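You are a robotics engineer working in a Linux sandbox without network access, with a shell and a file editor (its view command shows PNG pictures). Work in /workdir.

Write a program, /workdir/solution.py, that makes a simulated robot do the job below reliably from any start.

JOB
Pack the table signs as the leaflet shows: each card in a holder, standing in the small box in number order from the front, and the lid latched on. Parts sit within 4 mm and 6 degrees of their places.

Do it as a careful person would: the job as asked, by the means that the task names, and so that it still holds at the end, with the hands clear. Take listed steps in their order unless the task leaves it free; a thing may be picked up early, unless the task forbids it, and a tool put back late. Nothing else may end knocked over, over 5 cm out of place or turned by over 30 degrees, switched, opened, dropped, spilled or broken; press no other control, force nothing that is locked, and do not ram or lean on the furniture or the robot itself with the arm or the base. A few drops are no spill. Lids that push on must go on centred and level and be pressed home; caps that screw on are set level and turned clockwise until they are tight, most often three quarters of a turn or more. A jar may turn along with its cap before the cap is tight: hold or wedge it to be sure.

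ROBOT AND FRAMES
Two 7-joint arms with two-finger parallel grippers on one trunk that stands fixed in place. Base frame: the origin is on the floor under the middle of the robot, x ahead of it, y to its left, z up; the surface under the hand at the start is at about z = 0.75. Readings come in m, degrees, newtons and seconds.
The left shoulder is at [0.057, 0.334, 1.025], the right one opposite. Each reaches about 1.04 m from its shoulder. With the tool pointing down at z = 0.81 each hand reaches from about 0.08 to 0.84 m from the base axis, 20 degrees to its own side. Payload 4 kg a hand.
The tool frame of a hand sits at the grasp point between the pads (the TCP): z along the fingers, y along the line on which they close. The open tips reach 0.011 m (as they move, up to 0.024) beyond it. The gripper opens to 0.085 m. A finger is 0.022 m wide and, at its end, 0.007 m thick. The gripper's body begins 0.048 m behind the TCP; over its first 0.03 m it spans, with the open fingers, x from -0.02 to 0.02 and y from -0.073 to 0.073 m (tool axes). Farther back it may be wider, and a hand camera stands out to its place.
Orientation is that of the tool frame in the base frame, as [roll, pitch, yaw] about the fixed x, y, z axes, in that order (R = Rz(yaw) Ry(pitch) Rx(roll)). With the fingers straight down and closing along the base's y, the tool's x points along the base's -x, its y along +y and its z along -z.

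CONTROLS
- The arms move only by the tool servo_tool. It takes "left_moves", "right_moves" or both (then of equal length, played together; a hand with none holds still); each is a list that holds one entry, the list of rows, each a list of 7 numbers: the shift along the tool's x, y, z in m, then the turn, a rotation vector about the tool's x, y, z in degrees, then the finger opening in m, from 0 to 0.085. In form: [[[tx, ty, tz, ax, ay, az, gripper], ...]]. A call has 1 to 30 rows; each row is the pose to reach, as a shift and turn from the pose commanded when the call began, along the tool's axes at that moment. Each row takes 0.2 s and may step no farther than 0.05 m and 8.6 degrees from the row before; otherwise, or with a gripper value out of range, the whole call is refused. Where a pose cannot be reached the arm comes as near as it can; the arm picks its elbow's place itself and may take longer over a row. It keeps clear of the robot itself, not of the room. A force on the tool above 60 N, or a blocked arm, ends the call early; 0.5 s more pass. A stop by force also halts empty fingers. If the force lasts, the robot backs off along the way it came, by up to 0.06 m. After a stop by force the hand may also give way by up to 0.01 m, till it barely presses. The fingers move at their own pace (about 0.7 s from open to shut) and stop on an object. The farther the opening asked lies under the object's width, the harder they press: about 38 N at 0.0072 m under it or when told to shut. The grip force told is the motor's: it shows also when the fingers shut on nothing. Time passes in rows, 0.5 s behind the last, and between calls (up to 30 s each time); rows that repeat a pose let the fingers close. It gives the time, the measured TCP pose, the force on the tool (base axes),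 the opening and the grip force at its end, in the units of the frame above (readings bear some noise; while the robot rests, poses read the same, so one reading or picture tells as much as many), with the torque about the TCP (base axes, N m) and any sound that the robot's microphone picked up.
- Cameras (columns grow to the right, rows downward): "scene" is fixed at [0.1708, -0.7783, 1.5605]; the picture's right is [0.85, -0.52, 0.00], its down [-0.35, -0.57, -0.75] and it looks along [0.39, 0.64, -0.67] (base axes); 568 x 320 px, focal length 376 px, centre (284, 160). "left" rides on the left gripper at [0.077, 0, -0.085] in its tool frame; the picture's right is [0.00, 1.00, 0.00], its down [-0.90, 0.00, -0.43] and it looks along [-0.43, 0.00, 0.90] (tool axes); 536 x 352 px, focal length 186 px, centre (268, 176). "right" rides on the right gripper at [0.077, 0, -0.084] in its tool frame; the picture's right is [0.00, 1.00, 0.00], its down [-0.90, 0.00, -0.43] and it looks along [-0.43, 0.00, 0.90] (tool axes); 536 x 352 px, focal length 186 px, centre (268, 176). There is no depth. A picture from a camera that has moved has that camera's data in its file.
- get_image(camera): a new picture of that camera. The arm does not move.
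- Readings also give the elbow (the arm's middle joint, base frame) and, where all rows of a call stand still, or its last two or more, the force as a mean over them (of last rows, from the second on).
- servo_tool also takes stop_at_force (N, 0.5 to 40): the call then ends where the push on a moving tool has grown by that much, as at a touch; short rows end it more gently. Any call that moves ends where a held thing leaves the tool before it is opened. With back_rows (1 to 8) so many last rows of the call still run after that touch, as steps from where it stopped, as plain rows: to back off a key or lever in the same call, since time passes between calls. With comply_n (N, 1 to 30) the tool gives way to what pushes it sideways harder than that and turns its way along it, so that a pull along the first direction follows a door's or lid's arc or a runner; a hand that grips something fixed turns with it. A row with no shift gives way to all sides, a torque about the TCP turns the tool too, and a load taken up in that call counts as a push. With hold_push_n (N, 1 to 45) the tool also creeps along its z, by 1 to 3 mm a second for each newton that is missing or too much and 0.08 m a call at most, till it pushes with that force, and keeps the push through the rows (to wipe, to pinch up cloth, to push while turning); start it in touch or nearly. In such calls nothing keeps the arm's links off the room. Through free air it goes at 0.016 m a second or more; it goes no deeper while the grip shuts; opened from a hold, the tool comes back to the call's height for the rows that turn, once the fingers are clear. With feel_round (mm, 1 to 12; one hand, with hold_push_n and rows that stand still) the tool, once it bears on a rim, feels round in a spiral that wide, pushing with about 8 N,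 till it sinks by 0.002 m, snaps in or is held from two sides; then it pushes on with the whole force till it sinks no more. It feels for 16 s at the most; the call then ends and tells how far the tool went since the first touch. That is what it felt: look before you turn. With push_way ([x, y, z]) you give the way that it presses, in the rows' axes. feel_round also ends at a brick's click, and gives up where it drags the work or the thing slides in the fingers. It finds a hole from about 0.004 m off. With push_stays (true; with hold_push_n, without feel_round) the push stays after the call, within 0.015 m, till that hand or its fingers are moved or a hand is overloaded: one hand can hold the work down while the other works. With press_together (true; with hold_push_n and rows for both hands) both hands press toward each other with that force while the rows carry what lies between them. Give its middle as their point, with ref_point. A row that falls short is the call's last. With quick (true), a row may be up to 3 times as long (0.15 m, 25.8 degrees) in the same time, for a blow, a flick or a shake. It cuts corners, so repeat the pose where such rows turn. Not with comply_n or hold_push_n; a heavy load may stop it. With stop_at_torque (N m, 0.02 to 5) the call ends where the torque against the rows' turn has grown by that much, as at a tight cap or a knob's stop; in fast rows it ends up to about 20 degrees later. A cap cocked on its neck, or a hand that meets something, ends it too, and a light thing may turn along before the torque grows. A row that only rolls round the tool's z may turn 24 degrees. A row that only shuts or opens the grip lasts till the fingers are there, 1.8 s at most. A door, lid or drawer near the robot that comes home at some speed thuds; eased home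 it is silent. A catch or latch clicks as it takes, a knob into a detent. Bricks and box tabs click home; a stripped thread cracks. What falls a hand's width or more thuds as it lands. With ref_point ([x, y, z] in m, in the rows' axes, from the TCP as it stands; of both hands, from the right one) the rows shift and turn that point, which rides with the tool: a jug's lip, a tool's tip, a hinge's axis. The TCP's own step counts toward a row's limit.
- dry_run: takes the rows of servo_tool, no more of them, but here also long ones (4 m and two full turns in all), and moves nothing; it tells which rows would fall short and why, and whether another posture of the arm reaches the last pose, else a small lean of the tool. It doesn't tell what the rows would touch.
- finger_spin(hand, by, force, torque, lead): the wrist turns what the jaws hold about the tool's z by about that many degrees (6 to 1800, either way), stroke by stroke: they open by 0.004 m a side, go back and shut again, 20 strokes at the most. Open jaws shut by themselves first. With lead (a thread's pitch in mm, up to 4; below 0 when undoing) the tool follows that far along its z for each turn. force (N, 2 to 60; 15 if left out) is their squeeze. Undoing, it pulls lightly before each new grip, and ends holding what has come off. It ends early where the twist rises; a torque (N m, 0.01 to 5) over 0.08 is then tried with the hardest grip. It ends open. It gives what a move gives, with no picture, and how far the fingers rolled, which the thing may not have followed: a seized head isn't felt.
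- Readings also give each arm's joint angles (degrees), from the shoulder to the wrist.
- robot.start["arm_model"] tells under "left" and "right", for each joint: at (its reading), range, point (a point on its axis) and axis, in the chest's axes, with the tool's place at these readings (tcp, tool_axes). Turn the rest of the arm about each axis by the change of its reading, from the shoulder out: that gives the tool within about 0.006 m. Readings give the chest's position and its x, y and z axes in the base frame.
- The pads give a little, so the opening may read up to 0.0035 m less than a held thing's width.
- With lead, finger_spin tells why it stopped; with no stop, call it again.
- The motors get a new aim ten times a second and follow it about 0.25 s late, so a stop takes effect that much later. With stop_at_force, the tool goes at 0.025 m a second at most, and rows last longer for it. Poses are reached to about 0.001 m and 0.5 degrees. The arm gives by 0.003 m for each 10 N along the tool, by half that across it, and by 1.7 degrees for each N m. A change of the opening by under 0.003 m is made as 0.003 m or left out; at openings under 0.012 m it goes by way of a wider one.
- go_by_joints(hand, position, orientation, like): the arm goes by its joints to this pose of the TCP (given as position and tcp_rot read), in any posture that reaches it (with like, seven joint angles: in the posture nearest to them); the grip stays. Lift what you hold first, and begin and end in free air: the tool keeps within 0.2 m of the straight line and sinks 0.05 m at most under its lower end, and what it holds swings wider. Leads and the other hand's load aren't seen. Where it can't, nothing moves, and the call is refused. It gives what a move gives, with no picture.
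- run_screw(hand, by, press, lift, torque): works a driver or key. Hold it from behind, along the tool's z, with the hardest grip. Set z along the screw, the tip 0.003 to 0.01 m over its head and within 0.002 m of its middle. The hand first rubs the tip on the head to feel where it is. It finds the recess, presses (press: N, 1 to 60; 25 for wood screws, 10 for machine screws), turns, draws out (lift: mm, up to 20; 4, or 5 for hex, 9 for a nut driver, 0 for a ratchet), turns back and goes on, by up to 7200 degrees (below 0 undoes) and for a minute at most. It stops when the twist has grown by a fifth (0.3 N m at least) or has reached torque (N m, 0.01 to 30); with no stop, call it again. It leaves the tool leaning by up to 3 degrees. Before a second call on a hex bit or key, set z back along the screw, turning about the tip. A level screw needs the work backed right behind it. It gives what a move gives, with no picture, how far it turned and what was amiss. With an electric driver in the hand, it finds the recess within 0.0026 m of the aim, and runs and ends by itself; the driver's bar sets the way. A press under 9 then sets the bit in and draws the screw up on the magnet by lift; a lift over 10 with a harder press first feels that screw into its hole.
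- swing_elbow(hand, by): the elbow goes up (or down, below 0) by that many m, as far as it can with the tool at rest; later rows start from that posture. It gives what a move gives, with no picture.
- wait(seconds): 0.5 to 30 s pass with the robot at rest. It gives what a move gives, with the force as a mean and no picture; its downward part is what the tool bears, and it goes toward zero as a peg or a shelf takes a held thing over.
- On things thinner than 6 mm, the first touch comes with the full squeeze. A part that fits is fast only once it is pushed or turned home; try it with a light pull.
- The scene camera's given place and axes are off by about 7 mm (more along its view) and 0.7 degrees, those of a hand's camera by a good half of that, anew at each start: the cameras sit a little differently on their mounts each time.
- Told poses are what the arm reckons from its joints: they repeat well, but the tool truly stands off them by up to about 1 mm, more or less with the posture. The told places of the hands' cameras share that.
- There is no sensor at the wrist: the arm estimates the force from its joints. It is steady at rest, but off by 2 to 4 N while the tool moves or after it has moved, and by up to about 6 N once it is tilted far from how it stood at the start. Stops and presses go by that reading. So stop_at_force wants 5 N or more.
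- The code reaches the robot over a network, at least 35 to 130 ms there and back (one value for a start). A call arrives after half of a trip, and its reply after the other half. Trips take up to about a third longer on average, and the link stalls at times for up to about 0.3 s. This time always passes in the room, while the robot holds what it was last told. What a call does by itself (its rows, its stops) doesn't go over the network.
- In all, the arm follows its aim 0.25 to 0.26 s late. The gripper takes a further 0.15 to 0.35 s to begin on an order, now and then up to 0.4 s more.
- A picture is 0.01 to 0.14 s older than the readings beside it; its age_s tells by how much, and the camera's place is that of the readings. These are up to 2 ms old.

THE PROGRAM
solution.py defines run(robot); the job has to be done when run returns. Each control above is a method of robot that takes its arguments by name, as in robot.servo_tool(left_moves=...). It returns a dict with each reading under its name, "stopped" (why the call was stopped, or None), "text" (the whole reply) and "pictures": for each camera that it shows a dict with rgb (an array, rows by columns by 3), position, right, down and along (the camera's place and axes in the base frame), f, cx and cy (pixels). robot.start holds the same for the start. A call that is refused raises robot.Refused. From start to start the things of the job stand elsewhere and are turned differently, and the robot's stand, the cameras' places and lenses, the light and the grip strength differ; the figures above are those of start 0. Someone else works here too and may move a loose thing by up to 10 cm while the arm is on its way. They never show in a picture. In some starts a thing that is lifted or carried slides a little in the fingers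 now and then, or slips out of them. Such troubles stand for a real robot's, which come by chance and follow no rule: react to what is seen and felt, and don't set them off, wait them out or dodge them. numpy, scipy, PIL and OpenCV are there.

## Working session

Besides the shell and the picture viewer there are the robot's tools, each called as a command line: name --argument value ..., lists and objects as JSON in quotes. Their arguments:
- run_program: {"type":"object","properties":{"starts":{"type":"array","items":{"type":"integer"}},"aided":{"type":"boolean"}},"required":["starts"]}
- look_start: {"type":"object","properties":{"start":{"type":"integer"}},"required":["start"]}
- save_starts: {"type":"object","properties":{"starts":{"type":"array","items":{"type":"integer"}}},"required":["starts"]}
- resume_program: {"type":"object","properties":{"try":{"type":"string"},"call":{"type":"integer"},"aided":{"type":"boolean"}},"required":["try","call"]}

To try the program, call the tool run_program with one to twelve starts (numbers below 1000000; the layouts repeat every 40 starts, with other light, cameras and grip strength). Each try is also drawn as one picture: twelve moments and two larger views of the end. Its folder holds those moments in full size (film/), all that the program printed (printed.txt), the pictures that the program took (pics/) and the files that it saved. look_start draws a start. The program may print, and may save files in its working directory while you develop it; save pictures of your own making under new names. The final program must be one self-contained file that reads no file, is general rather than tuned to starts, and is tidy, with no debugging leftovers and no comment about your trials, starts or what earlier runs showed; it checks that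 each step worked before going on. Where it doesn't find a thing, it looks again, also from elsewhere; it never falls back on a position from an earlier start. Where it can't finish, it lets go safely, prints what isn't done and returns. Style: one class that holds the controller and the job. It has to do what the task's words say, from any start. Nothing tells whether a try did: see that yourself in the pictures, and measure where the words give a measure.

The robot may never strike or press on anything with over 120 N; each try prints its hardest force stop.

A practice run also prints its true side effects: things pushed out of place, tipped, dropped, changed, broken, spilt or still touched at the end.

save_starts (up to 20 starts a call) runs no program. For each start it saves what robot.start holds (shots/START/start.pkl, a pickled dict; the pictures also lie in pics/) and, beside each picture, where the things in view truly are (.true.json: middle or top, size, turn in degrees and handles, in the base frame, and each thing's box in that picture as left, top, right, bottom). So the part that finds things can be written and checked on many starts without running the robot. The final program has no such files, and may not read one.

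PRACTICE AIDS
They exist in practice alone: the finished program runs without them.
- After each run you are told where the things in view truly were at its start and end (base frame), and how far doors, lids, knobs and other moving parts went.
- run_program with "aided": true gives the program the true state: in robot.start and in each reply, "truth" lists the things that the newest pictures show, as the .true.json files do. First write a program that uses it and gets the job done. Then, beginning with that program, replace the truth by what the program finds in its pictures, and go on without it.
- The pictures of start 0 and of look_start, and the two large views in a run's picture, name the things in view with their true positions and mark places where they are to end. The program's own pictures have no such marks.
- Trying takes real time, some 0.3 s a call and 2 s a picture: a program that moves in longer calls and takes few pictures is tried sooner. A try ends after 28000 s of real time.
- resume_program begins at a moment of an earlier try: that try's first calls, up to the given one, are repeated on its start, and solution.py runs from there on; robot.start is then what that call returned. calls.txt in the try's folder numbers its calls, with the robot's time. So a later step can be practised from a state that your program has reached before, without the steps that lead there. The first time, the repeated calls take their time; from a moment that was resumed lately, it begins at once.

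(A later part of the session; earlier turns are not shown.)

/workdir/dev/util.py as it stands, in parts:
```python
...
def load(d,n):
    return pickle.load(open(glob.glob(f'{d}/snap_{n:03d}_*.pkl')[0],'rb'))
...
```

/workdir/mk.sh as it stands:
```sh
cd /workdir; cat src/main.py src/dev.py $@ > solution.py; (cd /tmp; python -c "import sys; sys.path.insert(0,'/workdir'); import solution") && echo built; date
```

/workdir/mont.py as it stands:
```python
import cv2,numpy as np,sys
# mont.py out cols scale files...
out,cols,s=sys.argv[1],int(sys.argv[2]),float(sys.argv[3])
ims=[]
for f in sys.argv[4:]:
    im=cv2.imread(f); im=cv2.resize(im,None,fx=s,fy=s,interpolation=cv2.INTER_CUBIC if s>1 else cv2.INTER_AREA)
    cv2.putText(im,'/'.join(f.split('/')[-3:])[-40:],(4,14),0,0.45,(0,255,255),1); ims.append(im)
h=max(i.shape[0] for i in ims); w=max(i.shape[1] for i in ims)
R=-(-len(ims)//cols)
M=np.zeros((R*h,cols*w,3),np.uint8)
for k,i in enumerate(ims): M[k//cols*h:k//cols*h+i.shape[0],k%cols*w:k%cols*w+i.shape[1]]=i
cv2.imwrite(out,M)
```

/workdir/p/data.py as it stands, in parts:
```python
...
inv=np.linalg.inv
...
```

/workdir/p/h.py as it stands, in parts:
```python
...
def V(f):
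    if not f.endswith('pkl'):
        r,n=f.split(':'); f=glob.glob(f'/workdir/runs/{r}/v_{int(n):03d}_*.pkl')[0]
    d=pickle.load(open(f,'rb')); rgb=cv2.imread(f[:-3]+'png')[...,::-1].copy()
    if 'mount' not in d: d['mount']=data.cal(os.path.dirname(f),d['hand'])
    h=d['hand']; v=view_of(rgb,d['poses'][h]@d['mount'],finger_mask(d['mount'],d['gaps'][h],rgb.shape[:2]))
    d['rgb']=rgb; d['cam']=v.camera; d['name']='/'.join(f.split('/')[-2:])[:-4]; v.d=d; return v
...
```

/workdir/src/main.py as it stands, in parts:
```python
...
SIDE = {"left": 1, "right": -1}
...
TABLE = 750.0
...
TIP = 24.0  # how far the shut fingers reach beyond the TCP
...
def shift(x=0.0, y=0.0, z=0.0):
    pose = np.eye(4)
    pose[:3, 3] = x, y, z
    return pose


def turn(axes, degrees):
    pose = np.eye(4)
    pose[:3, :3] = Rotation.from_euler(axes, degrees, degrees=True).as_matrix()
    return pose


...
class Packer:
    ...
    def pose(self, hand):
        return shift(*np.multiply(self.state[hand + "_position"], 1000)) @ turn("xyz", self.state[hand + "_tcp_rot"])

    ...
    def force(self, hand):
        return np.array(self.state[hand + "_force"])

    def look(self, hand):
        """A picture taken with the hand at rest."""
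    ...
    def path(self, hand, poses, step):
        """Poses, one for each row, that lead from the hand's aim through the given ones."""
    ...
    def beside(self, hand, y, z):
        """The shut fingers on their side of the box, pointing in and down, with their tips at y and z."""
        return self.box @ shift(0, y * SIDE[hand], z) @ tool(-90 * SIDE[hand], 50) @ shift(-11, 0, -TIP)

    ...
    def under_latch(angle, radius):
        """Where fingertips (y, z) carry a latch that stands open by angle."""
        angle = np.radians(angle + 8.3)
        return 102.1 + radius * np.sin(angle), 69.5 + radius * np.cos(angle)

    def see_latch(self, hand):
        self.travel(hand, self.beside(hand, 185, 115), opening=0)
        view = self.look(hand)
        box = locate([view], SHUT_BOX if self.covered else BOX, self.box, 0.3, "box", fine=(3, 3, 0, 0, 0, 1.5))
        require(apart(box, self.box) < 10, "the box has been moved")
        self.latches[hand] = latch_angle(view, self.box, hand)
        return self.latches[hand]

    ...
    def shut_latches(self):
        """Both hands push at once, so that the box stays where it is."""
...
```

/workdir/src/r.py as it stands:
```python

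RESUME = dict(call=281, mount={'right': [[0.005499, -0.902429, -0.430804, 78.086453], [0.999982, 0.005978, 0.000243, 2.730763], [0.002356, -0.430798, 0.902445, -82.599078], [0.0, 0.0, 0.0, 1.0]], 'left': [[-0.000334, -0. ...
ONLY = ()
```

View /workdir/runs/075_start138/film.png

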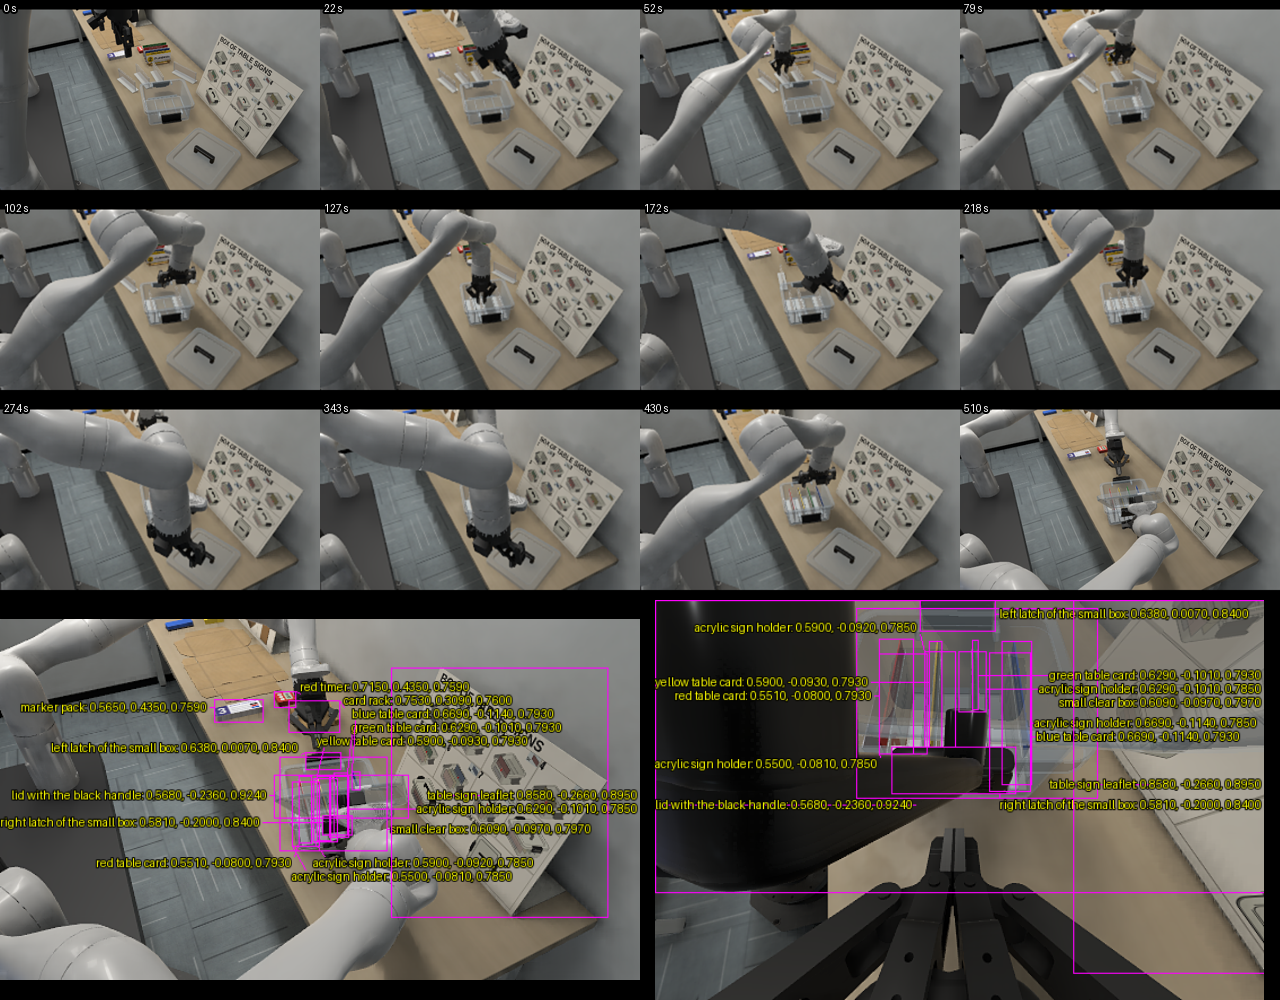

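```bash
cd /workdir; cat > src/x13.py <<'E'
class X(Dev):
    def steps(self): return list(super().steps())[11:]
    def missing(self): return 0
    def run(self):
        self.overview = [0]; self.covered = True
        self.latches = {h: self.see_latch(h) for h in ("right", "left")}
        self.watch = True
        self.shut_latches()
    def play(self, *a, **k):
        r = super().play(*a, **k)
        if hasattr(self, "watch") and self.calls > 287:
            self.look("right")
            print(self.calls, [(t["name"][:9], (inv(self.box) @ np.r_[np.multiply(t["centre"], 1000), 1])[:3].round().tolist(), t.get("tilt"), t.get("now")) for t in self.state["truth"] if "lid w" in t["name"] or "latch" in t["name"]], self.clicks)
        return r
E
sed -i 's/^        self.watch = True/        pass/' src/x13.py; cat >> src/x13.py <<'E'
    def run(self):
        print(self.look("right").number, [(t["name"][:9], (inv(self.box) @ np.r_[np.multiply(t["centre"], 1000), 1])[:3].round().tolist(), t.get("tilt"), t.get("now")) for t in self.state["truth"] if "lid w" in t["name"] or "latch" in t["name"] or "card" in t["name"]])
        self.look("left")
E
sh mk.sh src/r.py src/x13.py
```

```text
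built
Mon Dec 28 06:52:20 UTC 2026
```

resume_program --try "075_start138" --call 294 --aided true

```text
start 138: the program ran to its end; ended at 508 s after 2 calls; force stops 0; side effects: sign box latch right is still touched; sign box latch left is still touched; sign lid is still touched; picture: runs/076_start138/film.png
truly, at the start (base frame, m): small clear box middle [0.609, -0.097, 0.797], turned -105.0 degrees; lid with the black handle middle [0.619, -0.389, 0.769], turned 112.0 degrees; acrylic sign holder middle [0.516, 0.153, 0.781], turned -76.0 degrees; red table card middle [0.754, 0.319, 0.791], turned -11.0 degrees; acrylic sign holder middle [0.601, 0.153, 0.781], turned -86.0 degrees; yellow table card middle [0.743, 0.26, 0.791], turned -11.0 degrees; acrylic sign holder middle [0.677, 0.129, 0.781], turned -95.0 degrees; green table card middle [0.759, 0.349, 0.791], turned -11.0 degrees; acrylic sign holder middle [0.808, 0.084, 0.781], turned -70.0 degrees; blue table card middle [0.748, 0.286, 0.791], turned -11.0 degrees; marker pack middle [0.565, 0.435, 0.759], turned -3.0 degrees; right latch of the small box middle [0.58, -0.207, 0.81], turned to 158.0 degrees (shut 0.0, open 158.0); left latch of the small box middle [0.639, 0.012, 0.81], turned to 158.0 degrees (shut 0.0, open 158.0); red timer middle [0.715, 0.435, 0.759], turned -95.0 degrees; card rack middle [0.751, 0.303, 0.76], turned -11.0 degrees; brown kit box inner wall middle [0.64, 0.531, 0.751], turned to -0.0 degrees (shut 90.0, open 0.0)
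truly, at the end (base frame, m): small clear box middle [0.611, -0.096, 0.798], turned -106.0 degrees; lid with the black handle middle [0.576, -0.209, 0.921], turned -138.0 degrees; acrylic sign holder middle [0.591, -0.091, 0.785], turned -105.0 degrees; red table card middle [0.552, -0.079, 0.793], turned -105.0 degrees; acrylic sign holder middle [0.67, -0.113, 0.785], turned -106.0 degrees; yellow table card middle [0.591, -0.092, 0.793], turned -105.0 degrees; acrylic sign holder middle [0.552, -0.08, 0.785], turned -105.0 degrees; green table card middle [0.63, -0.101, 0.793], turned -106.0 degrees; acrylic sign holder middle [0.63, -0.101, 0.785], turned -106.0 degrees; blue table card middle [0.67, -0.113, 0.793], turned -106.0 degrees; left latch of the small box middle [0.64, 0.007, 0.84], turned to -0.0 degrees (shut 0.0, open 158.0); right latch of the small box middle [0.582, -0.2, 0.84], turned to -0.0 degrees (shut 0.0, open 158.0); table sign leaflet middle [0.858, -0.266, 0.895], turned -90.0 degrees; card rack middle [0.753, 0.309, 0.76], turned -11.0 degrees; red timer middle [0.715, 0.435, 0.759], turned -95.0 degrees; marker pack middle [0.565, 0.435, 0.759], turned -3.0 degrees
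truly, parts that move: right latch of the small box turns from 0 (shut) to 158 (open) degrees: 158 at the start, -0 to 158 on the way, -0 at the end; left latch of the small box turns from 0 (shut) to 158 (open) degrees: 158 at the start, -0 to 158 on the way, -0 at the end; brown kit box inner wall turns from 90 (shut) to 0 (open) degrees: -0 at the start, -0 to -0 on the way, -0 at the end; brown kit box left front ear turns from 90 (shut) to 0 (open) degrees: -0 at the start, -0 to -0 on the way, -0 at the end; brown kit box wall top turns from 90 (shut) to 0 (open) degrees: -0 at the start, -0 to -0 on the way, -0 at the end
1 [('lid with ', [-3.0, -116.0, 171.0], 122, None), ('red table', [-59.0, 4.0, 43.0], 1, None), ('yellow ta', [-18.0, 1.0, 43.0], 0, None), ('green tab', [22.0, 2.0, 43.0], 0, None), ('blue tabl', [63.0, 1.0, 43.0], 0, None), ('left latc', [4.0, 109.0, 90.0], None, -0.0), ('right lat', [0.0, -105.0, 90.0], None, -0.0), ('card rack', [37.0, 430.0, 10.0], 0, None)]
t 507.6 calls 283 pictures 2
```

resume_program --try "075_start138" --call 293 --aided true

```text
start 138: the program ran to its end; ended at 507 s after 2 calls; force stops 0; side effects: sign box latch right is still touched; sign box latch left is still touched; sign lid is still touched; picture: runs/077_start138/film.png
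truly, at the start (base frame, m): small clear box middle [0.609, -0.097, 0.797], turned -105.0 degrees; lid with the black handle middle [0.619, -0.389, 0.769], turned 112.0 degrees; acrylic sign holder middle [0.516, 0.153, 0.781], turned -76.0 degrees; red table card middle [0.754, 0.319, 0.791], turned -11.0 degrees; acrylic sign holder middle [0.601, 0.153, 0.781], turned -86.0 degrees; yellow table card middle [0.743, 0.26, 0.791], turned -11.0 degrees; acrylic sign holder middle [0.677, 0.129, 0.781], turned -95.0 degrees; green table card middle [0.759, 0.349, 0.791], turned -11.0 degrees; acrylic sign holder middle [0.808, 0.084, 0.781], turned -70.0 degrees; blue table card middle [0.748, 0.286, 0.791], turned -11.0 degrees; marker pack middle [0.565, 0.435, 0.759], turned -3.0 degrees; right latch of the small box middle [0.58, -0.207, 0.81], turned to 158.0 degrees (shut 0.0, open 158.0); left latch of the small box middle [0.639, 0.012, 0.81], turned to 158.0 degrees (shut 0.0, open 158.0); red timer middle [0.715, 0.435, 0.759], turned -95.0 degrees; card rack middle [0.751, 0.303, 0.76], turned -11.0 degrees; brown kit box inner wall middle [0.64, 0.531, 0.751], turned to -0.0 degrees (shut 90.0, open 0.0)
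truly, at the end (base frame, m): small clear box middle [0.61, -0.097, 0.798], turned -106.0 degrees; lid with the black handle middle [0.574, -0.211, 0.921], turned -138.0 degrees; acrylic sign holder middle [0.59, -0.092, 0.785], turned -105.0 degrees; red table card middle [0.551, -0.079, 0.793], turned -105.0 degrees; acrylic sign holder middle [0.669, -0.114, 0.785], turned -106.0 degrees; yellow table card middle [0.59, -0.093, 0.793], turned -105.0 degrees; acrylic sign holder middle [0.551, -0.08, 0.785], turned -105.0 degrees; green table card middle [0.629, -0.102, 0.793], turned -106.0 degrees; acrylic sign holder middle [0.629, -0.101, 0.785], turned -106.0 degrees; blue table card middle [0.669, -0.114, 0.793], turned -106.0 degrees; left latch of the small box middle [0.639, 0.008, 0.839], turned to 6.3 degrees (shut 0.0, open 158.0); right latch of the small box middle [0.581, -0.202, 0.839], turned to 5.2 degrees (shut 0.0, open 158.0); table sign leaflet middle [0.858, -0.266, 0.895], turned -90.0 degrees; card rack middle [0.753, 0.309, 0.76], turned -11.0 degrees; red timer middle [0.715, 0.435, 0.759], turned -95.0 degrees; marker pack middle [0.565, 0.435, 0.759], turned -3.0 degrees
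truly, parts that move: right latch of the small box turns from 0 (shut) to 158 (open) degrees: 158 at the start, 5.2 to 158 on the way, 5.2 at the end; left latch of the small box turns from 0 (shut) to 158 (open) degrees: 158 at the start, 6.3 to 158 on the way, 6.3 at the end; brown kit box inner wall turns from 90 (shut) to 0 (open) degrees: -0 at the start, -0 to -0 on the way, -0 at the end; brown kit box left front ear turns from 90 (shut) to 0 (open) degrees: -0 at the start, -0 to -0 on the way, -0 at the end; brown kit box wall top turns from 90 (shut) to 0 (open) degrees: -0 at the start, -0 to -0 on the way, -0 at the end
1 [('lid with ', [-5.0, -118.0, 171.0], 122, None), ('red table', [-60.0, 4.0, 43.0], 1, None), ('yellow ta', [-19.0, 0.0, 43.0], 0, None), ('green tab', [21.0, 1.0, 43.0], 0, None), ('blue tabl', [63.0, -0.0, 43.0], 0, None), ('left latc', [3.0, 110.0, 89.0], None, 6.3), ('right lat', [-0.0, -108.0, 89.0], None, 5.2), ('card rack', [37.0, 430.0, 10.0], 0, None)]
t 506.6 calls 283 pictures 2
```

resume_program --try "075_start138" --call 286 --aided true

```text
start 138: the program ran to its end; ended at 497 s after 2 calls; force stops 0; side effects: none; picture: runs/078_start138/film.png
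truly, at the start (base frame, m): small clear box middle [0.609, -0.097, 0.797], turned -105.0 degrees; lid with the black handle middle [0.619, -0.389, 0.769], turned 112.0 degrees; acrylic sign holder middle [0.516, 0.153, 0.781], turned -76.0 degrees; red table card middle [0.754, 0.319, 0.791], turned -11.0 degrees; acrylic sign holder middle [0.601, 0.153, 0.781], turned -86.0 degrees; yellow table card middle [0.743, 0.26, 0.791], turned -11.0 degrees; acrylic sign holder middle [0.677, 0.129, 0.781], turned -95.0 degrees; green table card middle [0.759, 0.349, 0.791], turned -11.0 degrees; acrylic sign holder middle [0.808, 0.084, 0.781], turned -70.0 degrees; blue table card middle [0.748, 0.286, 0.791], turned -11.0 degrees; marker pack middle [0.565, 0.435, 0.759], turned -3.0 degrees; right latch of the small box middle [0.58, -0.207, 0.81], turned to 158.0 degrees (shut 0.0, open 158.0); left latch of the small box middle [0.639, 0.012, 0.81], turned to 158.0 degrees (shut 0.0, open 158.0); red timer middle [0.715, 0.435, 0.759], turned -95.0 degrees; card rack middle [0.751, 0.303, 0.76], turned -11.0 degrees; brown kit box inner wall middle [0.64, 0.531, 0.751], turned to -0.0 degrees (shut 90.0, open 0.0)
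truly, at the end (base frame, m): small clear box middle [0.609, -0.097, 0.797], turned -105.0 degrees; lid with the black handle middle [0.609, -0.099, 0.85], turned 75.0 degrees; acrylic sign holder middle [0.589, -0.093, 0.785], turned -104.0 degrees; red table card middle [0.549, -0.082, 0.793], turned -104.0 degrees; acrylic sign holder middle [0.668, -0.114, 0.785], turned -106.0 degrees; yellow table card middle [0.589, -0.093, 0.793], turned -104.0 degrees; acrylic sign holder middle [0.549, -0.082, 0.785], turned -104.0 degrees; green table card middle [0.628, -0.105, 0.793], turned -105.0 degrees; acrylic sign holder middle [0.628, -0.104, 0.785], turned -105.0 degrees; blue table card middle [0.668, -0.115, 0.793], turned -106.0 degrees; left latch of the small box middle [0.64, 0.02, 0.831], turned to 64.2 degrees (shut 0.0, open 158.0); right latch of the small box middle [0.578, -0.215, 0.831], turned to 65.9 degrees (shut 0.0, open 158.0); table sign leaflet middle [0.858, -0.266, 0.895], turned -90.0 degrees; card rack middle [0.753, 0.309, 0.76], turned -11.0 degrees; red timer middle [0.715, 0.435, 0.759], turned -95.0 degrees; marker pack middle [0.565, 0.435, 0.759], turned -3.0 degrees
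truly, parts that move: right latch of the small box turns from 0 (shut) to 158 (open) degrees: 158 at the start, 65.9 to 158 on the way, 65.9 at the end; left latch of the small box turns from 0 (shut) to 158 (open) degrees: 158 at the start, 64.2 to 158 on the way, 64.2 at the end; brown kit box inner wall turns from 90 (shut) to 0 (open) degrees: -0 at the start, -0 to -0 on the way, -0 at the end; brown kit box left front ear turns from 90 (shut) to 0 (open) degrees: -0 at the start, -0 to -0 on the way, -0 at the end; brown kit box wall top turns from 90 (shut) to 0 (open) degrees: -0 at the start, -0 to -0 on the way, -0 at the end
1 [('lid with ', [1.0, -1.0, 100.0], 0, None), ('red table', [-62.0, 0.0, 43.0], 0, None), ('yellow ta', [-20.0, -0.0, 43.0], 0, None), ('green tab', [21.0, -2.0, 43.0], 0, None), ('blue tabl', [62.0, -2.0, 43.0], 0, None), ('right lat', [0.0, -121.0, 81.0], None, 65.9), ('card rack', [37.0, 430.0, 10.0], 0, None)]
t 496.5 calls 283 pictures 2
```

```bash
cd /workdir; cat > src/x13.py <<'E'
class X(Dev):
    def tell(self, hand="right"):
        self.look(hand)
        print(self.calls, [(t["name"][:5], (inv(self.box) @ np.r_[np.multiply(t["centre"], 1000), 1])[:3].round().tolist(), t.get("tilt", t.get("now"))) for t in self.state["truth"] if "lid w" in t["name"] or "latch" in t["name"]], *[(inv(self.box) @ self.pose(h) @ (11, 0, TIP, 1))[:3] for h in SIDE])
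    def run(self):
        self.tell(); self.tell("left")
E
sh mk.sh src/r.py src/x13.py
```

```text
built
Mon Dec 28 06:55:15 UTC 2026
```

resume_program --try "075_start138" --call 287 --aided true

```text
start 138: the program ran to its end; ended at 501 s after 2 calls; force stops 0; side effects: sign box latch left is still touched; sign lid is still touched; picture: runs/079_start138/film.png
truly, at the start (base frame, m): small clear box middle [0.609, -0.097, 0.797], turned -105.0 degrees; lid with the black handle middle [0.619, -0.389, 0.769], turned 112.0 degrees; acrylic sign holder middle [0.516, 0.153, 0.781], turned -76.0 degrees; red table card middle [0.754, 0.319, 0.791], turned -11.0 degrees; acrylic sign holder middle [0.601, 0.153, 0.781], turned -86.0 degrees; yellow table card middle [0.743, 0.26, 0.791], turned -11.0 degrees; acrylic sign holder middle [0.677, 0.129, 0.781], turned -95.0 degrees; green table card middle [0.759, 0.349, 0.791], turned -11.0 degrees; acrylic sign holder middle [0.808, 0.084, 0.781], turned -70.0 degrees; blue table card middle [0.748, 0.286, 0.791], turned -11.0 degrees; marker pack middle [0.565, 0.435, 0.759], turned -3.0 degrees; right latch of the small box middle [0.58, -0.207, 0.81], turned to 158.0 degrees (shut 0.0, open 158.0); left latch of the small box middle [0.639, 0.012, 0.81], turned to 158.0 degrees (shut 0.0, open 158.0); red timer middle [0.715, 0.435, 0.759], turned -95.0 degrees; card rack middle [0.751, 0.303, 0.76], turned -11.0 degrees; brown kit box inner wall middle [0.64, 0.531, 0.751], turned to -0.0 degrees (shut 90.0, open 0.0)
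truly, at the end (base frame, m): small clear box middle [0.61, -0.094, 0.798], turned -105.0 degrees; lid with the black handle middle [0.573, -0.215, 0.92], turned -137.0 degrees; acrylic sign holder middle [0.59, -0.09, 0.785], turned -104.0 degrees; red table card middle [0.551, -0.077, 0.794], turned -105.0 degrees; acrylic sign holder middle [0.669, -0.11, 0.785], turned -105.0 degrees; yellow table card middle [0.59, -0.091, 0.794], turned -104.0 degrees; acrylic sign holder middle [0.551, -0.078, 0.785], turned -105.0 degrees; green table card middle [0.629, -0.099, 0.794], turned -105.0 degrees; acrylic sign holder middle [0.629, -0.098, 0.785], turned -105.0 degrees; blue table card middle [0.669, -0.111, 0.794], turned -105.0 degrees; left latch of the small box middle [0.638, 0.011, 0.84], turned to 8.0 degrees (shut 0.0, open 158.0); right latch of the small box middle [0.581, -0.202, 0.839], turned to 17.2 degrees (shut 0.0, open 158.0); table sign leaflet middle [0.858, -0.266, 0.895], turned -90.0 degrees; card rack middle [0.753, 0.309, 0.76], turned -11.0 degrees; red timer middle [0.715, 0.435, 0.759], turned -95.0 degrees; marker pack middle [0.565, 0.435, 0.759], turned -3.0 degrees
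truly, parts that move: right latch of the small box turns from 0 (shut) to 158 (open) degrees: 158 at the start, 17.2 to 158 on the way, 17.2 at the end; left latch of the small box turns from 0 (shut) to 158 (open) degrees: 158 at the start, 8 to 158 on the way, 8 at the end; brown kit box inner wall turns from 90 (shut) to 0 (open) degrees: -0 at the start, -0 to -0 on the way, -0 at the end
282 [('lid w', [-5.0, -122.0, 170.0], 123), ('left ', [1.0, 113.0, 90.0], 8.0), ('right', [-0.0, -108.0, 89.0], 17.2)] [  0.5 118.1  92.1] [   0.1 -115.5   92.2]
283 [('lid w', [-5.0, -122.0, 170.0], 123), ('left ', [1.0, 113.0, 90.0], 8.0), ('right', [-0.0, -108.0, 89.0], 17.2)] [  0.5 118.1  92.1] [   0.1 -115.5   92.2]
t 500.5 calls 283 pictures 2
```

```bash
cd /workdir; cat > src/x13.py <<'E'
class X(Dev):
    def tell(self, hand="right"):
        self.look(hand)
        print(self.count, [(t["name"][:5], (inv(self.box) @ np.r_[np.multiply(t["centre"], 1000), 1])[:3].round().tolist(), t.get("tilt", t.get("now"))) for t in self.state["truth"] if "lid w" in t["name"] or "latch" in t["name"]], *[np.r_[(inv(self.box) @ self.pose(h) @ (11, 0, TIP, 1))[1:3], (inv(self.box) @ np.r_[self.force(h), 0])[1:3]] for h in SIDE])
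    def run(self):
        self.covered = True
        def both(points):
            return self.play({hand: [self.beside(hand, *point) for point in points] for hand in SIDE}, pressing=True)
        for h in SIDE: self.aim[h] = self.beside(h, 130, 54)
        pts = [self.under_latch(angle, 29.5) for angle in range(105, 40, -5)] + [(122, 88.5), (120, 90), (118, 91.5), (116, 92.5)]
        both(pts[:9]); self.tell("left")
        for p in pts[9:]: both([p]); self.tell("left")
E
sh mk.sh src/r.py src/x13.py
```

```text
built
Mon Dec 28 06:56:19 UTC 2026
```

resume_program --try "075_start138" --call 286 --aided true

```text
start 138: the program ran to its end; ended at 507 s after 18 calls; force stops 0; side effects: none; picture: runs/080_start138/film.png
truly, at the start (base frame, m): small clear box middle [0.609, -0.097, 0.797], turned -105.0 degrees; lid with the black handle middle [0.619, -0.389, 0.769], turned 112.0 degrees; acrylic sign holder middle [0.516, 0.153, 0.781], turned -76.0 degrees; red table card middle [0.754, 0.319, 0.791], turned -11.0 degrees; acrylic sign holder middle [0.601, 0.153, 0.781], turned -86.0 degrees; yellow table card middle [0.743, 0.26, 0.791], turned -11.0 degrees; acrylic sign holder middle [0.677, 0.129, 0.781], turned -95.0 degrees; green table card middle [0.759, 0.349, 0.791], turned -11.0 degrees; acrylic sign holder middle [0.808, 0.084, 0.781], turned -70.0 degrees; blue table card middle [0.748, 0.286, 0.791], turned -11.0 degrees; marker pack middle [0.565, 0.435, 0.759], turned -3.0 degrees; right latch of the small box middle [0.58, -0.207, 0.81], turned to 158.0 degrees (shut 0.0, open 158.0); left latch of the small box middle [0.639, 0.012, 0.81], turned to 158.0 degrees (shut 0.0, open 158.0); red timer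 middle [0.715, 0.435, 0.759], turned -95.0 degrees; card rack middle [0.751, 0.303, 0.76], turned -11.0 degrees; brown kit box inner wall middle [0.64, 0.531, 0.751], turned to -0.0 degrees (shut 90.0, open 0.0)
truly, at the end (base frame, m): small clear box middle [0.611, -0.099, 0.797], turned -104.0 degrees; lid with the black handle middle [0.612, -0.099, 0.85], turned 77.0 degrees; acrylic sign holder middle [0.592, -0.093, 0.785], turned -104.0 degrees; red table card middle [0.55, -0.083, 0.794], turned -105.0 degrees; acrylic sign holder middle [0.671, -0.114, 0.785], turned -104.0 degrees; yellow table card middle [0.593, -0.092, 0.793], turned -104.0 degrees; acrylic sign holder middle [0.551, -0.083, 0.786], turned -105.0 degrees; green table card middle [0.632, -0.103, 0.793], turned -104.0 degrees; acrylic sign holder middle [0.632, -0.104, 0.785], turned -104.0 degrees; blue table card middle [0.671, -0.114, 0.793], turned -104.0 degrees; right latch of the small box middle [0.585, -0.205, 0.839], turned to 10.1 degrees (shut 0.0, open 158.0); left latch of the small box middle [0.637, 0.008, 0.839], turned to 8.8 degrees (shut 0.0, open 158.0); table sign leaflet middle [0.858, -0.266, 0.895], turned -90.0 degrees; card rack middle [0.753, 0.309, 0.76], turned -11.0 degrees; red timer middle [0.715, 0.435, 0.759], turned -95.0 degrees; marker pack middle [0.565, 0.435, 0.759], turned -3.0 degrees
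truly, parts that move: right latch of the small box turns from 0 (shut) to 158 (open) degrees: 158 at the start, 10.1 to 158 on the way, 10.1 at the end; left latch of the small box turns from 0 (shut) to 158 (open) degrees: 158 at the start, 8.3 to 158 on the way, 8.8 at the end; brown kit box inner wall turns from 90 (shut) to 0 (open) degrees: -0 at the start, -0 to -0 on the way, -0 at the end
1 [('lid w', [1.0, -1.0, 101.0], 0), ('left ', [1.0, 121.0, 83.0], 55.4), ('right', [-0.0, -120.0, 83.0], 56.8)] [131.   78.1   0.1   0.5] [-130.1   77.8   -0.8   -0.1]
2 [('lid w', [2.0, 2.0, 100.0], 0), ('left ', [1.0, 120.0, 85.0], 47.8), ('right', [0.0, -118.0, 84.0], 52.4)] [129.6  80.2  -0.1   0.4] [-128.9   79.7   -1.2   -1. ]
3 [('lid w', [2.0, 2.0, 101.0], 0), ('left ', [1.0, 120.0, 85.0], 44.1), ('right', [1.0, -118.0, 85.0], 47.9)] [128.6  82.4   0.1   0.2] [-128.1   82.3   -0.6   -1.8]
4 [('lid w', [2.0, 2.0, 101.0], 0), ('left ', [1.0, 118.0, 86.0], 37.8), ('right', [1.0, -117.0, 86.0], 42.6)] [127.5  85.5   0.6   0.3] [-127.2   84.7    0.1   -0.5]
5 [('lid w', [2.0, 2.0, 101.0], 0), ('left ', [1.0, 118.0, 87.0], 34.3), ('right', [1.0, -115.0, 87.0], 36.8)] [126.4  86.6   0.1   1. ] [-125.7   87.1    0.6   -0.1]
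6 [('lid w', [2.0, 2.0, 101.0], 0), ('left ', [1.0, 116.0, 88.0], 25.2), ('right', [1.0, -113.0, 88.0], 29.4)] [122.4  88.8   0.2   1.4] [-121.5   88.4   -1.1   -0.6]
7 [('lid w', [2.0, 2.0, 101.0], 0), ('left ', [1.0, 114.0, 89.0], 20.5), ('right', [1.0, -113.0, 88.0], 24.5)] [120.5  90.   -1.1   0.8] [-119.6   89.2   -0.7    0.3]
8 [('lid w', [2.0, 2.0, 101.0], 0), ('left ', [1.0, 113.0, 89.0], 15.7), ('right', [0.0, -111.0, 89.0], 18.5)] [118.5  91.1   0.4  -0.2] [-117.3   91.5   -0.1   -1.5]
9 [('lid w', [4.0, -0.0, 100.0], 0), ('right', [4.0, -110.0, 89.0], 10.2), ('left ', [1.0, 110.0, 89.0], 8.8)] [116.6  92.5   2.8   1.9] [-115.5   92.6    0.5    0.5]
t 506.5 calls 299 pictures 9
```

```bash
cd /workdir/p; cat > j1.py <<'E'
from h import *
for d in sorted(glob.glob('/workdir/runs/07[34]*')):
    ps=[pickle.load(open(p,'rb')) for p in sorted(glob.glob(d+'/v_*.pkl'))]
    ks=[i for i,p in enumerate(ps) if p['tag']=='latch_raised']
    if not ks: continue
    def st(p):
        b=[t for t in p['truth'] if 'small clear' in t['name']]
        if not b: return None
        B=shift(*np.multiply(b[0]['centre'],1000))@turn('z',b[0]['yaw']+90)
        cs={t['name'][0]:(inv(B)@np.r_[np.multiply(t['centre'],1000),1])[:3] for t in p['truth'] if 'table card' in t['name']}
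        return np.r_[B[:3,3],b[0]['yaw']],cs
    ls=[i for i,p in enumerate(ps) if p['tag']=='lid_seated']
    put=[i for i,p in enumerate(ps) if p['tag']=='put_lid_on'][-1]
    marks=[ks[0],ks[-1],min(i for i in ls if i>put),ls[-1]]
    S=[st(ps[i]) for i in marks]
    out=''
    for a,b in zip(S,S[1:]):
        out+=f" | {(b[0]-a[0]).round().astype(int)} {max([np.abs(b[1][k]-a[1][k]).max() for k in a[1] if k in b[1]]+[0]):.0f}"
    print(os.path.basename(d),out,'STOP' if 'passed its limit' in open(d+'/log.txt').read() else '')
E
python j1.py
```

```text
073_start120  | [0 1 0 0] 1 | [0 0 0 0] 0 | [ 1 -2  0  0] 1 
073_start121  | [0 0 0 0] 1 | [1 0 0 0] 1 | [ 2 -1  0 -1] 2 STOP
073_start122  | [0 0 0 0] 0 | [0 0 0 0] 2 | [ 4 -1  0  0] 2 STOP
073_start123  | [0 0 0 0] 1 | [0 0 0 0] 0 | [ 1 -1  0  0] 1 
073_start124  | [0 0 0 0] 1 | [0 0 0 0] 0 | [ 1 -3  0  0] 1 
073_start126  | [1 0 0 0] 1 | [0 0 0 0] 0 | [ 1 -2  0 -1] 1 
073_start127  | [0 0 0 0] 0 | [0 0 0 0] 0 | [ 0 -1  0  0] 1 
073_start129  | [0 0 0 0] 1 | [0 0 0 0] 0 | [ 1 -1  0  0] 2 
073_start130  | [0 0 0 0] 1 | [0 0 0 0] 0 | [ 1 -1  0  0] 1 
073_start131  | [0 0 0 0] 1 | [0 0 0 0] 0 | [ 3 -9  0  0] 3 
074_start125  | [0 0 0 0] 0 | [0 0 0 0] 0 | [ 5 -2  0 -1] 2 STOP
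074_start128  | [0 0 0 0] 1 | [0 0 0 0] 0 | [6 0 0 0] 3 STOP
074_start132  | [0 1 0 0] 1 | [0 0 0 0] 0 | [ 0 -3  0  1] 3 
074_start133  | [0 0 0 0] 1 | [0 0 0 0] 0 | [ 1 -1  0  0] 3 
074_start134  | [0 1 0 0] 1 | [0 0 0 0] 0 | [ 0 -3  0 -1] 2 
074_start135  | [0 0 0 0] 1 | [0 0 0 0] 0 | [ 0 -1  0  0] 3 
074_start136  | [0 0 0 0] 1 | [0 0 0 0] 0 | [ 2  0  0 -1] 1 
074_start137  | [0 1 0 0] 1 | [0 0 0 0] 0 | [ 1 -2  0  0] 1 
074_start138  | [0 1 0 0] 1 | [0 0 0 0] 0 | [ 2 -1  0  0] 2 STOP
074_start139  | [0 1 0 0] 1 | [0 0 0 0] 0 | [ 4 -2  0  2] 2 
074_start140  | [0 1 0 0] 1 | [0 0 0 0] 0 | [-1 -4  0 -1] 3 
074_start141  | [0 0 0 0] 1 | [0 0 0 0] 0 | [-4 -2  0 -1] 1 
```

```bash
cd /workdir; cat > src/x13.py <<'E'
class X(Dev):
    def tell(self):
        self.look("left")
        T = self.state["truth"]
        now = {t["name"][:9]: np.r_[np.multiply(t["centre"], 1000), t.get("yaw") or 0] for t in T if "lid w" in t["name"] or "table card" in t["name"] or "small clear" in t["name"]}
        old, self.was = getattr(self, "was", now), now
        box = now["small cle"] - old["small cle"]
        rel = max(np.abs(now[k] - old[k] - box)[:3].max() for k in now if k in old)
        ang = [next((round(t["now"]) for t in T if h + " latch" in t["name"]), -1) for h in SIDE]
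        self.truebox = shift(*now["small cle"][:2], TABLE) @ turn("z", now["small cle"][3] + 90)
        return f"{ang[0]}/{ang[1]}" + (f"<{box[0]:.0f},{box[1]:.0f},{box[2]:.0f};{rel:.0f}>" if np.abs(box[:3]).max() > 1.2 or rel > 1.2 else "")
    def both(self, points):
        return self.play({hand: [self.beside(hand, *point) for point in points] for hand in SIDE}, pressing=True)
    def reopen(self):
        self.both([(125, 92), (135, 95), (140, 108), (130, 114), (116, 112), (113, 106), (113, 103), (114, 100), (116, 98), (119, 96), (122, 93), (125, 90), (127, 86), (128, 82), (130, 90), (150, 100), (165, 85), (155, 72), (140, 60), (130, 54)])
        s = self.tell(); self.box = self.truebox
        return s
    def run(self):
        self.covered = True
        for h in SIDE: self.aim[h] = self.beside(h, 130, 54)
        self.tell()
        pts = [self.under_latch(angle, 29.5) for angle in range(105, 40, -5)] + [(122, 88.5), (120, 90), (118, 91.5), (116, 92.5)]
        for rep in range(8):
            out = []
            for part in (pts[:9], pts[9:11], pts[11:13], pts[13:14], pts[14:15], pts[15:16], pts[16:]):
                self.both(part); out.append(self.tell())
            print(*out, "open", self.reopen())
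E
sh mk.sh src/r.py src/x13.py
```

```text
built
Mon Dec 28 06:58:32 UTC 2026
```

resume_program --try "075_start138" --call 286 --aided true

```text
start 138: the program ran to its end; ended at 603 s after 129 calls; force stops 0; side effects: none; picture: runs/081_start138/film.png
truly, at the start (base frame, m): small clear box middle [0.609, -0.097, 0.797], turned -105.0 degrees; lid with the black handle middle [0.619, -0.389, 0.769], turned 112.0 degrees; acrylic sign holder middle [0.516, 0.153, 0.781], turned -76.0 degrees; red table card middle [0.754, 0.319, 0.791], turned -11.0 degrees; acrylic sign holder middle [0.601, 0.153, 0.781], turned -86.0 degrees; yellow table card middle [0.743, 0.26, 0.791], turned -11.0 degrees; acrylic sign holder middle [0.677, 0.129, 0.781], turned -95.0 degrees; green table card middle [0.759, 0.349, 0.791], turned -11.0 degrees; acrylic sign holder middle [0.808, 0.084, 0.781], turned -70.0 degrees; blue table card middle [0.748, 0.286, 0.791], turned -11.0 degrees; marker pack middle [0.565, 0.435, 0.759], turned -3.0 degrees; right latch of the small box middle [0.58, -0.207, 0.81], turned to 158.0 degrees (shut 0.0, open 158.0); left latch of the small box middle [0.639, 0.012, 0.81], turned to 158.0 degrees (shut 0.0, open 158.0); red timer middle [0.715, 0.435, 0.759], turned -95.0 degrees; card rack middle [0.751, 0.303, 0.76], turned -11.0 degrees; brown kit box inner wall middle [0.64, 0.531, 0.751], turned to -0.0 degrees (shut 90.0, open 0.0)
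truly, at the end (base frame, m): small clear box middle [0.611, -0.095, 0.797], turned -105.0 degrees; lid with the black handle middle [0.66, -0.326, 0.769], turned -100.0 degrees; acrylic sign holder middle [0.592, -0.089, 0.785], turned -104.0 degrees; red table card middle [0.551, -0.079, 0.793], turned -105.0 degrees; acrylic sign holder middle [0.67, -0.111, 0.785], turned -105.0 degrees; yellow table card middle [0.592, -0.09, 0.793], turned -104.0 degrees; acrylic sign holder middle [0.551, -0.079, 0.785], turned -105.0 degrees; green table card middle [0.631, -0.099, 0.793], turned -104.0 degrees; acrylic sign holder middle [0.631, -0.1, 0.785], turned -104.0 degrees; blue table card middle [0.67, -0.111, 0.793], turned -105.0 degrees; left latch of the small box middle [0.641, 0.022, 0.831], turned to 64.1 degrees (shut 0.0, open 158.0); right latch of the small box middle [0.58, -0.212, 0.832], turned to 61.2 degrees (shut 0.0, open 158.0); card rack middle [0.753, 0.309, 0.76], turned -11.0 degrees; table sign leaflet middle [0.867, -0.265, 0.895], turned -90.0 degrees; red timer middle [0.715, 0.435, 0.759], turned -95.0 degrees; marker pack middle [0.565, 0.435, 0.759], turned -3.0 degrees
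truly, parts that move: right latch of the small box turns from 0 (shut) to 158 (open) degrees: 158 at the start, 10.7 to 158 on the way, 61.2 at the end; left latch of the small box turns from 0 (shut) to 158 (open) degrees: 158 at the start, 8 to 158 on the way, 64.1 at the end; brown kit box inner wall turns from 90 (shut) to 0 (open) degrees: -0 at the start, -0 to -0 on the way, -0 at the end
  thud run call 285
34/56<2,7,11;78> 30/53<0,-3,-10;159> 28/41<0,0,-1;2> 21/34<0,0,1;2> 11/30 8/23 8/16<0,-1,0;2> open 59/66<0,-1,-1;24>
56/55<0,0,1;6> 47/44<0,0,0;3> 36/33<0,0,0;2> 28/27<0,0,-1;2> 23/21 17/17 15/12 open 65/62<0,0,-1;37>
57/55<0,0,1;7> 46/44<0,0,0;2> 35/33 28/27 23/22 18/16<0,0,-1;2> 14/12 open 66/60<0,0,-1;55>
57/55 45/45 35/33 29/26 23/22 18/16 14/11 open 63/57
56/55 46/44 35/33 28/26 22/21 18/15 13/11 open 66/60
56/55 44/45 34/34 28/27 24/21 18/15 13/12 open 61/63
57/55 46/45 35/32 29/26 24/20 17/17 12/11 open 61/58
57/56 45/45 35/33 28/27 23/22 18/16 13/11 open 64/61
t 603.3 calls 410 pictures 65
```

```bash
cd /workdir; python mont.py v/a.png 2 1 runs/081_start138/v_001_*.png runs/081_start138/v_002_*.png runs/081_start138/v_003_*.png runs/081_start138/v_010_*.png; head -5 runs/081_start138/log.txt; cd p; python - <<'E'
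from h import *
for k in (1,2,3,9,10):
    v=V(f'081_start138:{k}'); d=v.d
    b=[t for t in d['truth'] if 'small' in t['name']][0]; B=shift(*np.multiply(b['centre'],1000)-(0,0,47))@turn('z',b['yaw']+90)
    print(k,b['centre'],b['tilt'],[(inv(B)@d['poses'][h]@(11,0,TIP,1))[:3] for h in SIDE],[(t['name'][:5],t['centre'],t.get('tilt'),t.get('now')) for t in d['truth'] if 'lid w' in t['name'] or 'latch' in t['name']])
E
```

```text
    call 285 t 500.2 run ['heard: thud'] 
1 [0.609, -0.097, 0.797] 0 [array([ -1. , 129.7,  53.9]), array([   1.2, -130.6,   53.3])] [('lid w', [0.609, -0.099, 0.85], 0, None), ('left ', [0.64, 0.02, 0.831], None, 64.2), ('right', [0.578, -0.215, 0.831], None, 65.9)]
2 [0.611, -0.09, 0.808] 7 [array([ -0.7, 122.3,  66.5]), array([   1.2, -138.5,   66.8])] [('lid w', [0.62, -0.103, 0.939], 29, None), ('left ', [0.641, 0.026, 0.833], None, 33.9), ('right', [0.581, -0.201, 0.858], None, 56.0)]
3 [0.611, -0.093, 0.798] 0 [array([ -1.9, 123.6,  81.5]), array([   0.5, -133.8,   80.8])] [('lid w', [0.68, -0.265, 0.834], 136, None), ('left ', [0.64, 0.018, 0.838], None, 30.3), ('right', [0.581, -0.209, 0.834], None, 53.2)]
9 [0.611, -0.095, 0.797] 0 [array([ -2.5, 126.7,  53.2]), array([  -0.7, -133.5,   54.8])] [('lid w', [0.685, -0.284, 0.819], 139, None), ('left ', [0.641, 0.021, 0.832], None, 58.6), ('right', [0.58, -0.213, 0.831], None, 65.7)]
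10 [0.611, -0.095, 0.798] 0 [array([  0.1, 130.5,  77.1]), array([   0.3, -130. ,   76.6])] [('lid w', [0.684, -0.284, 0.826], 135, None), ('left ', [0.641, 0.021, 0.833], None, 56.0), ('right', [0.58, -0.211, 0.833], None, 55.2)]
```

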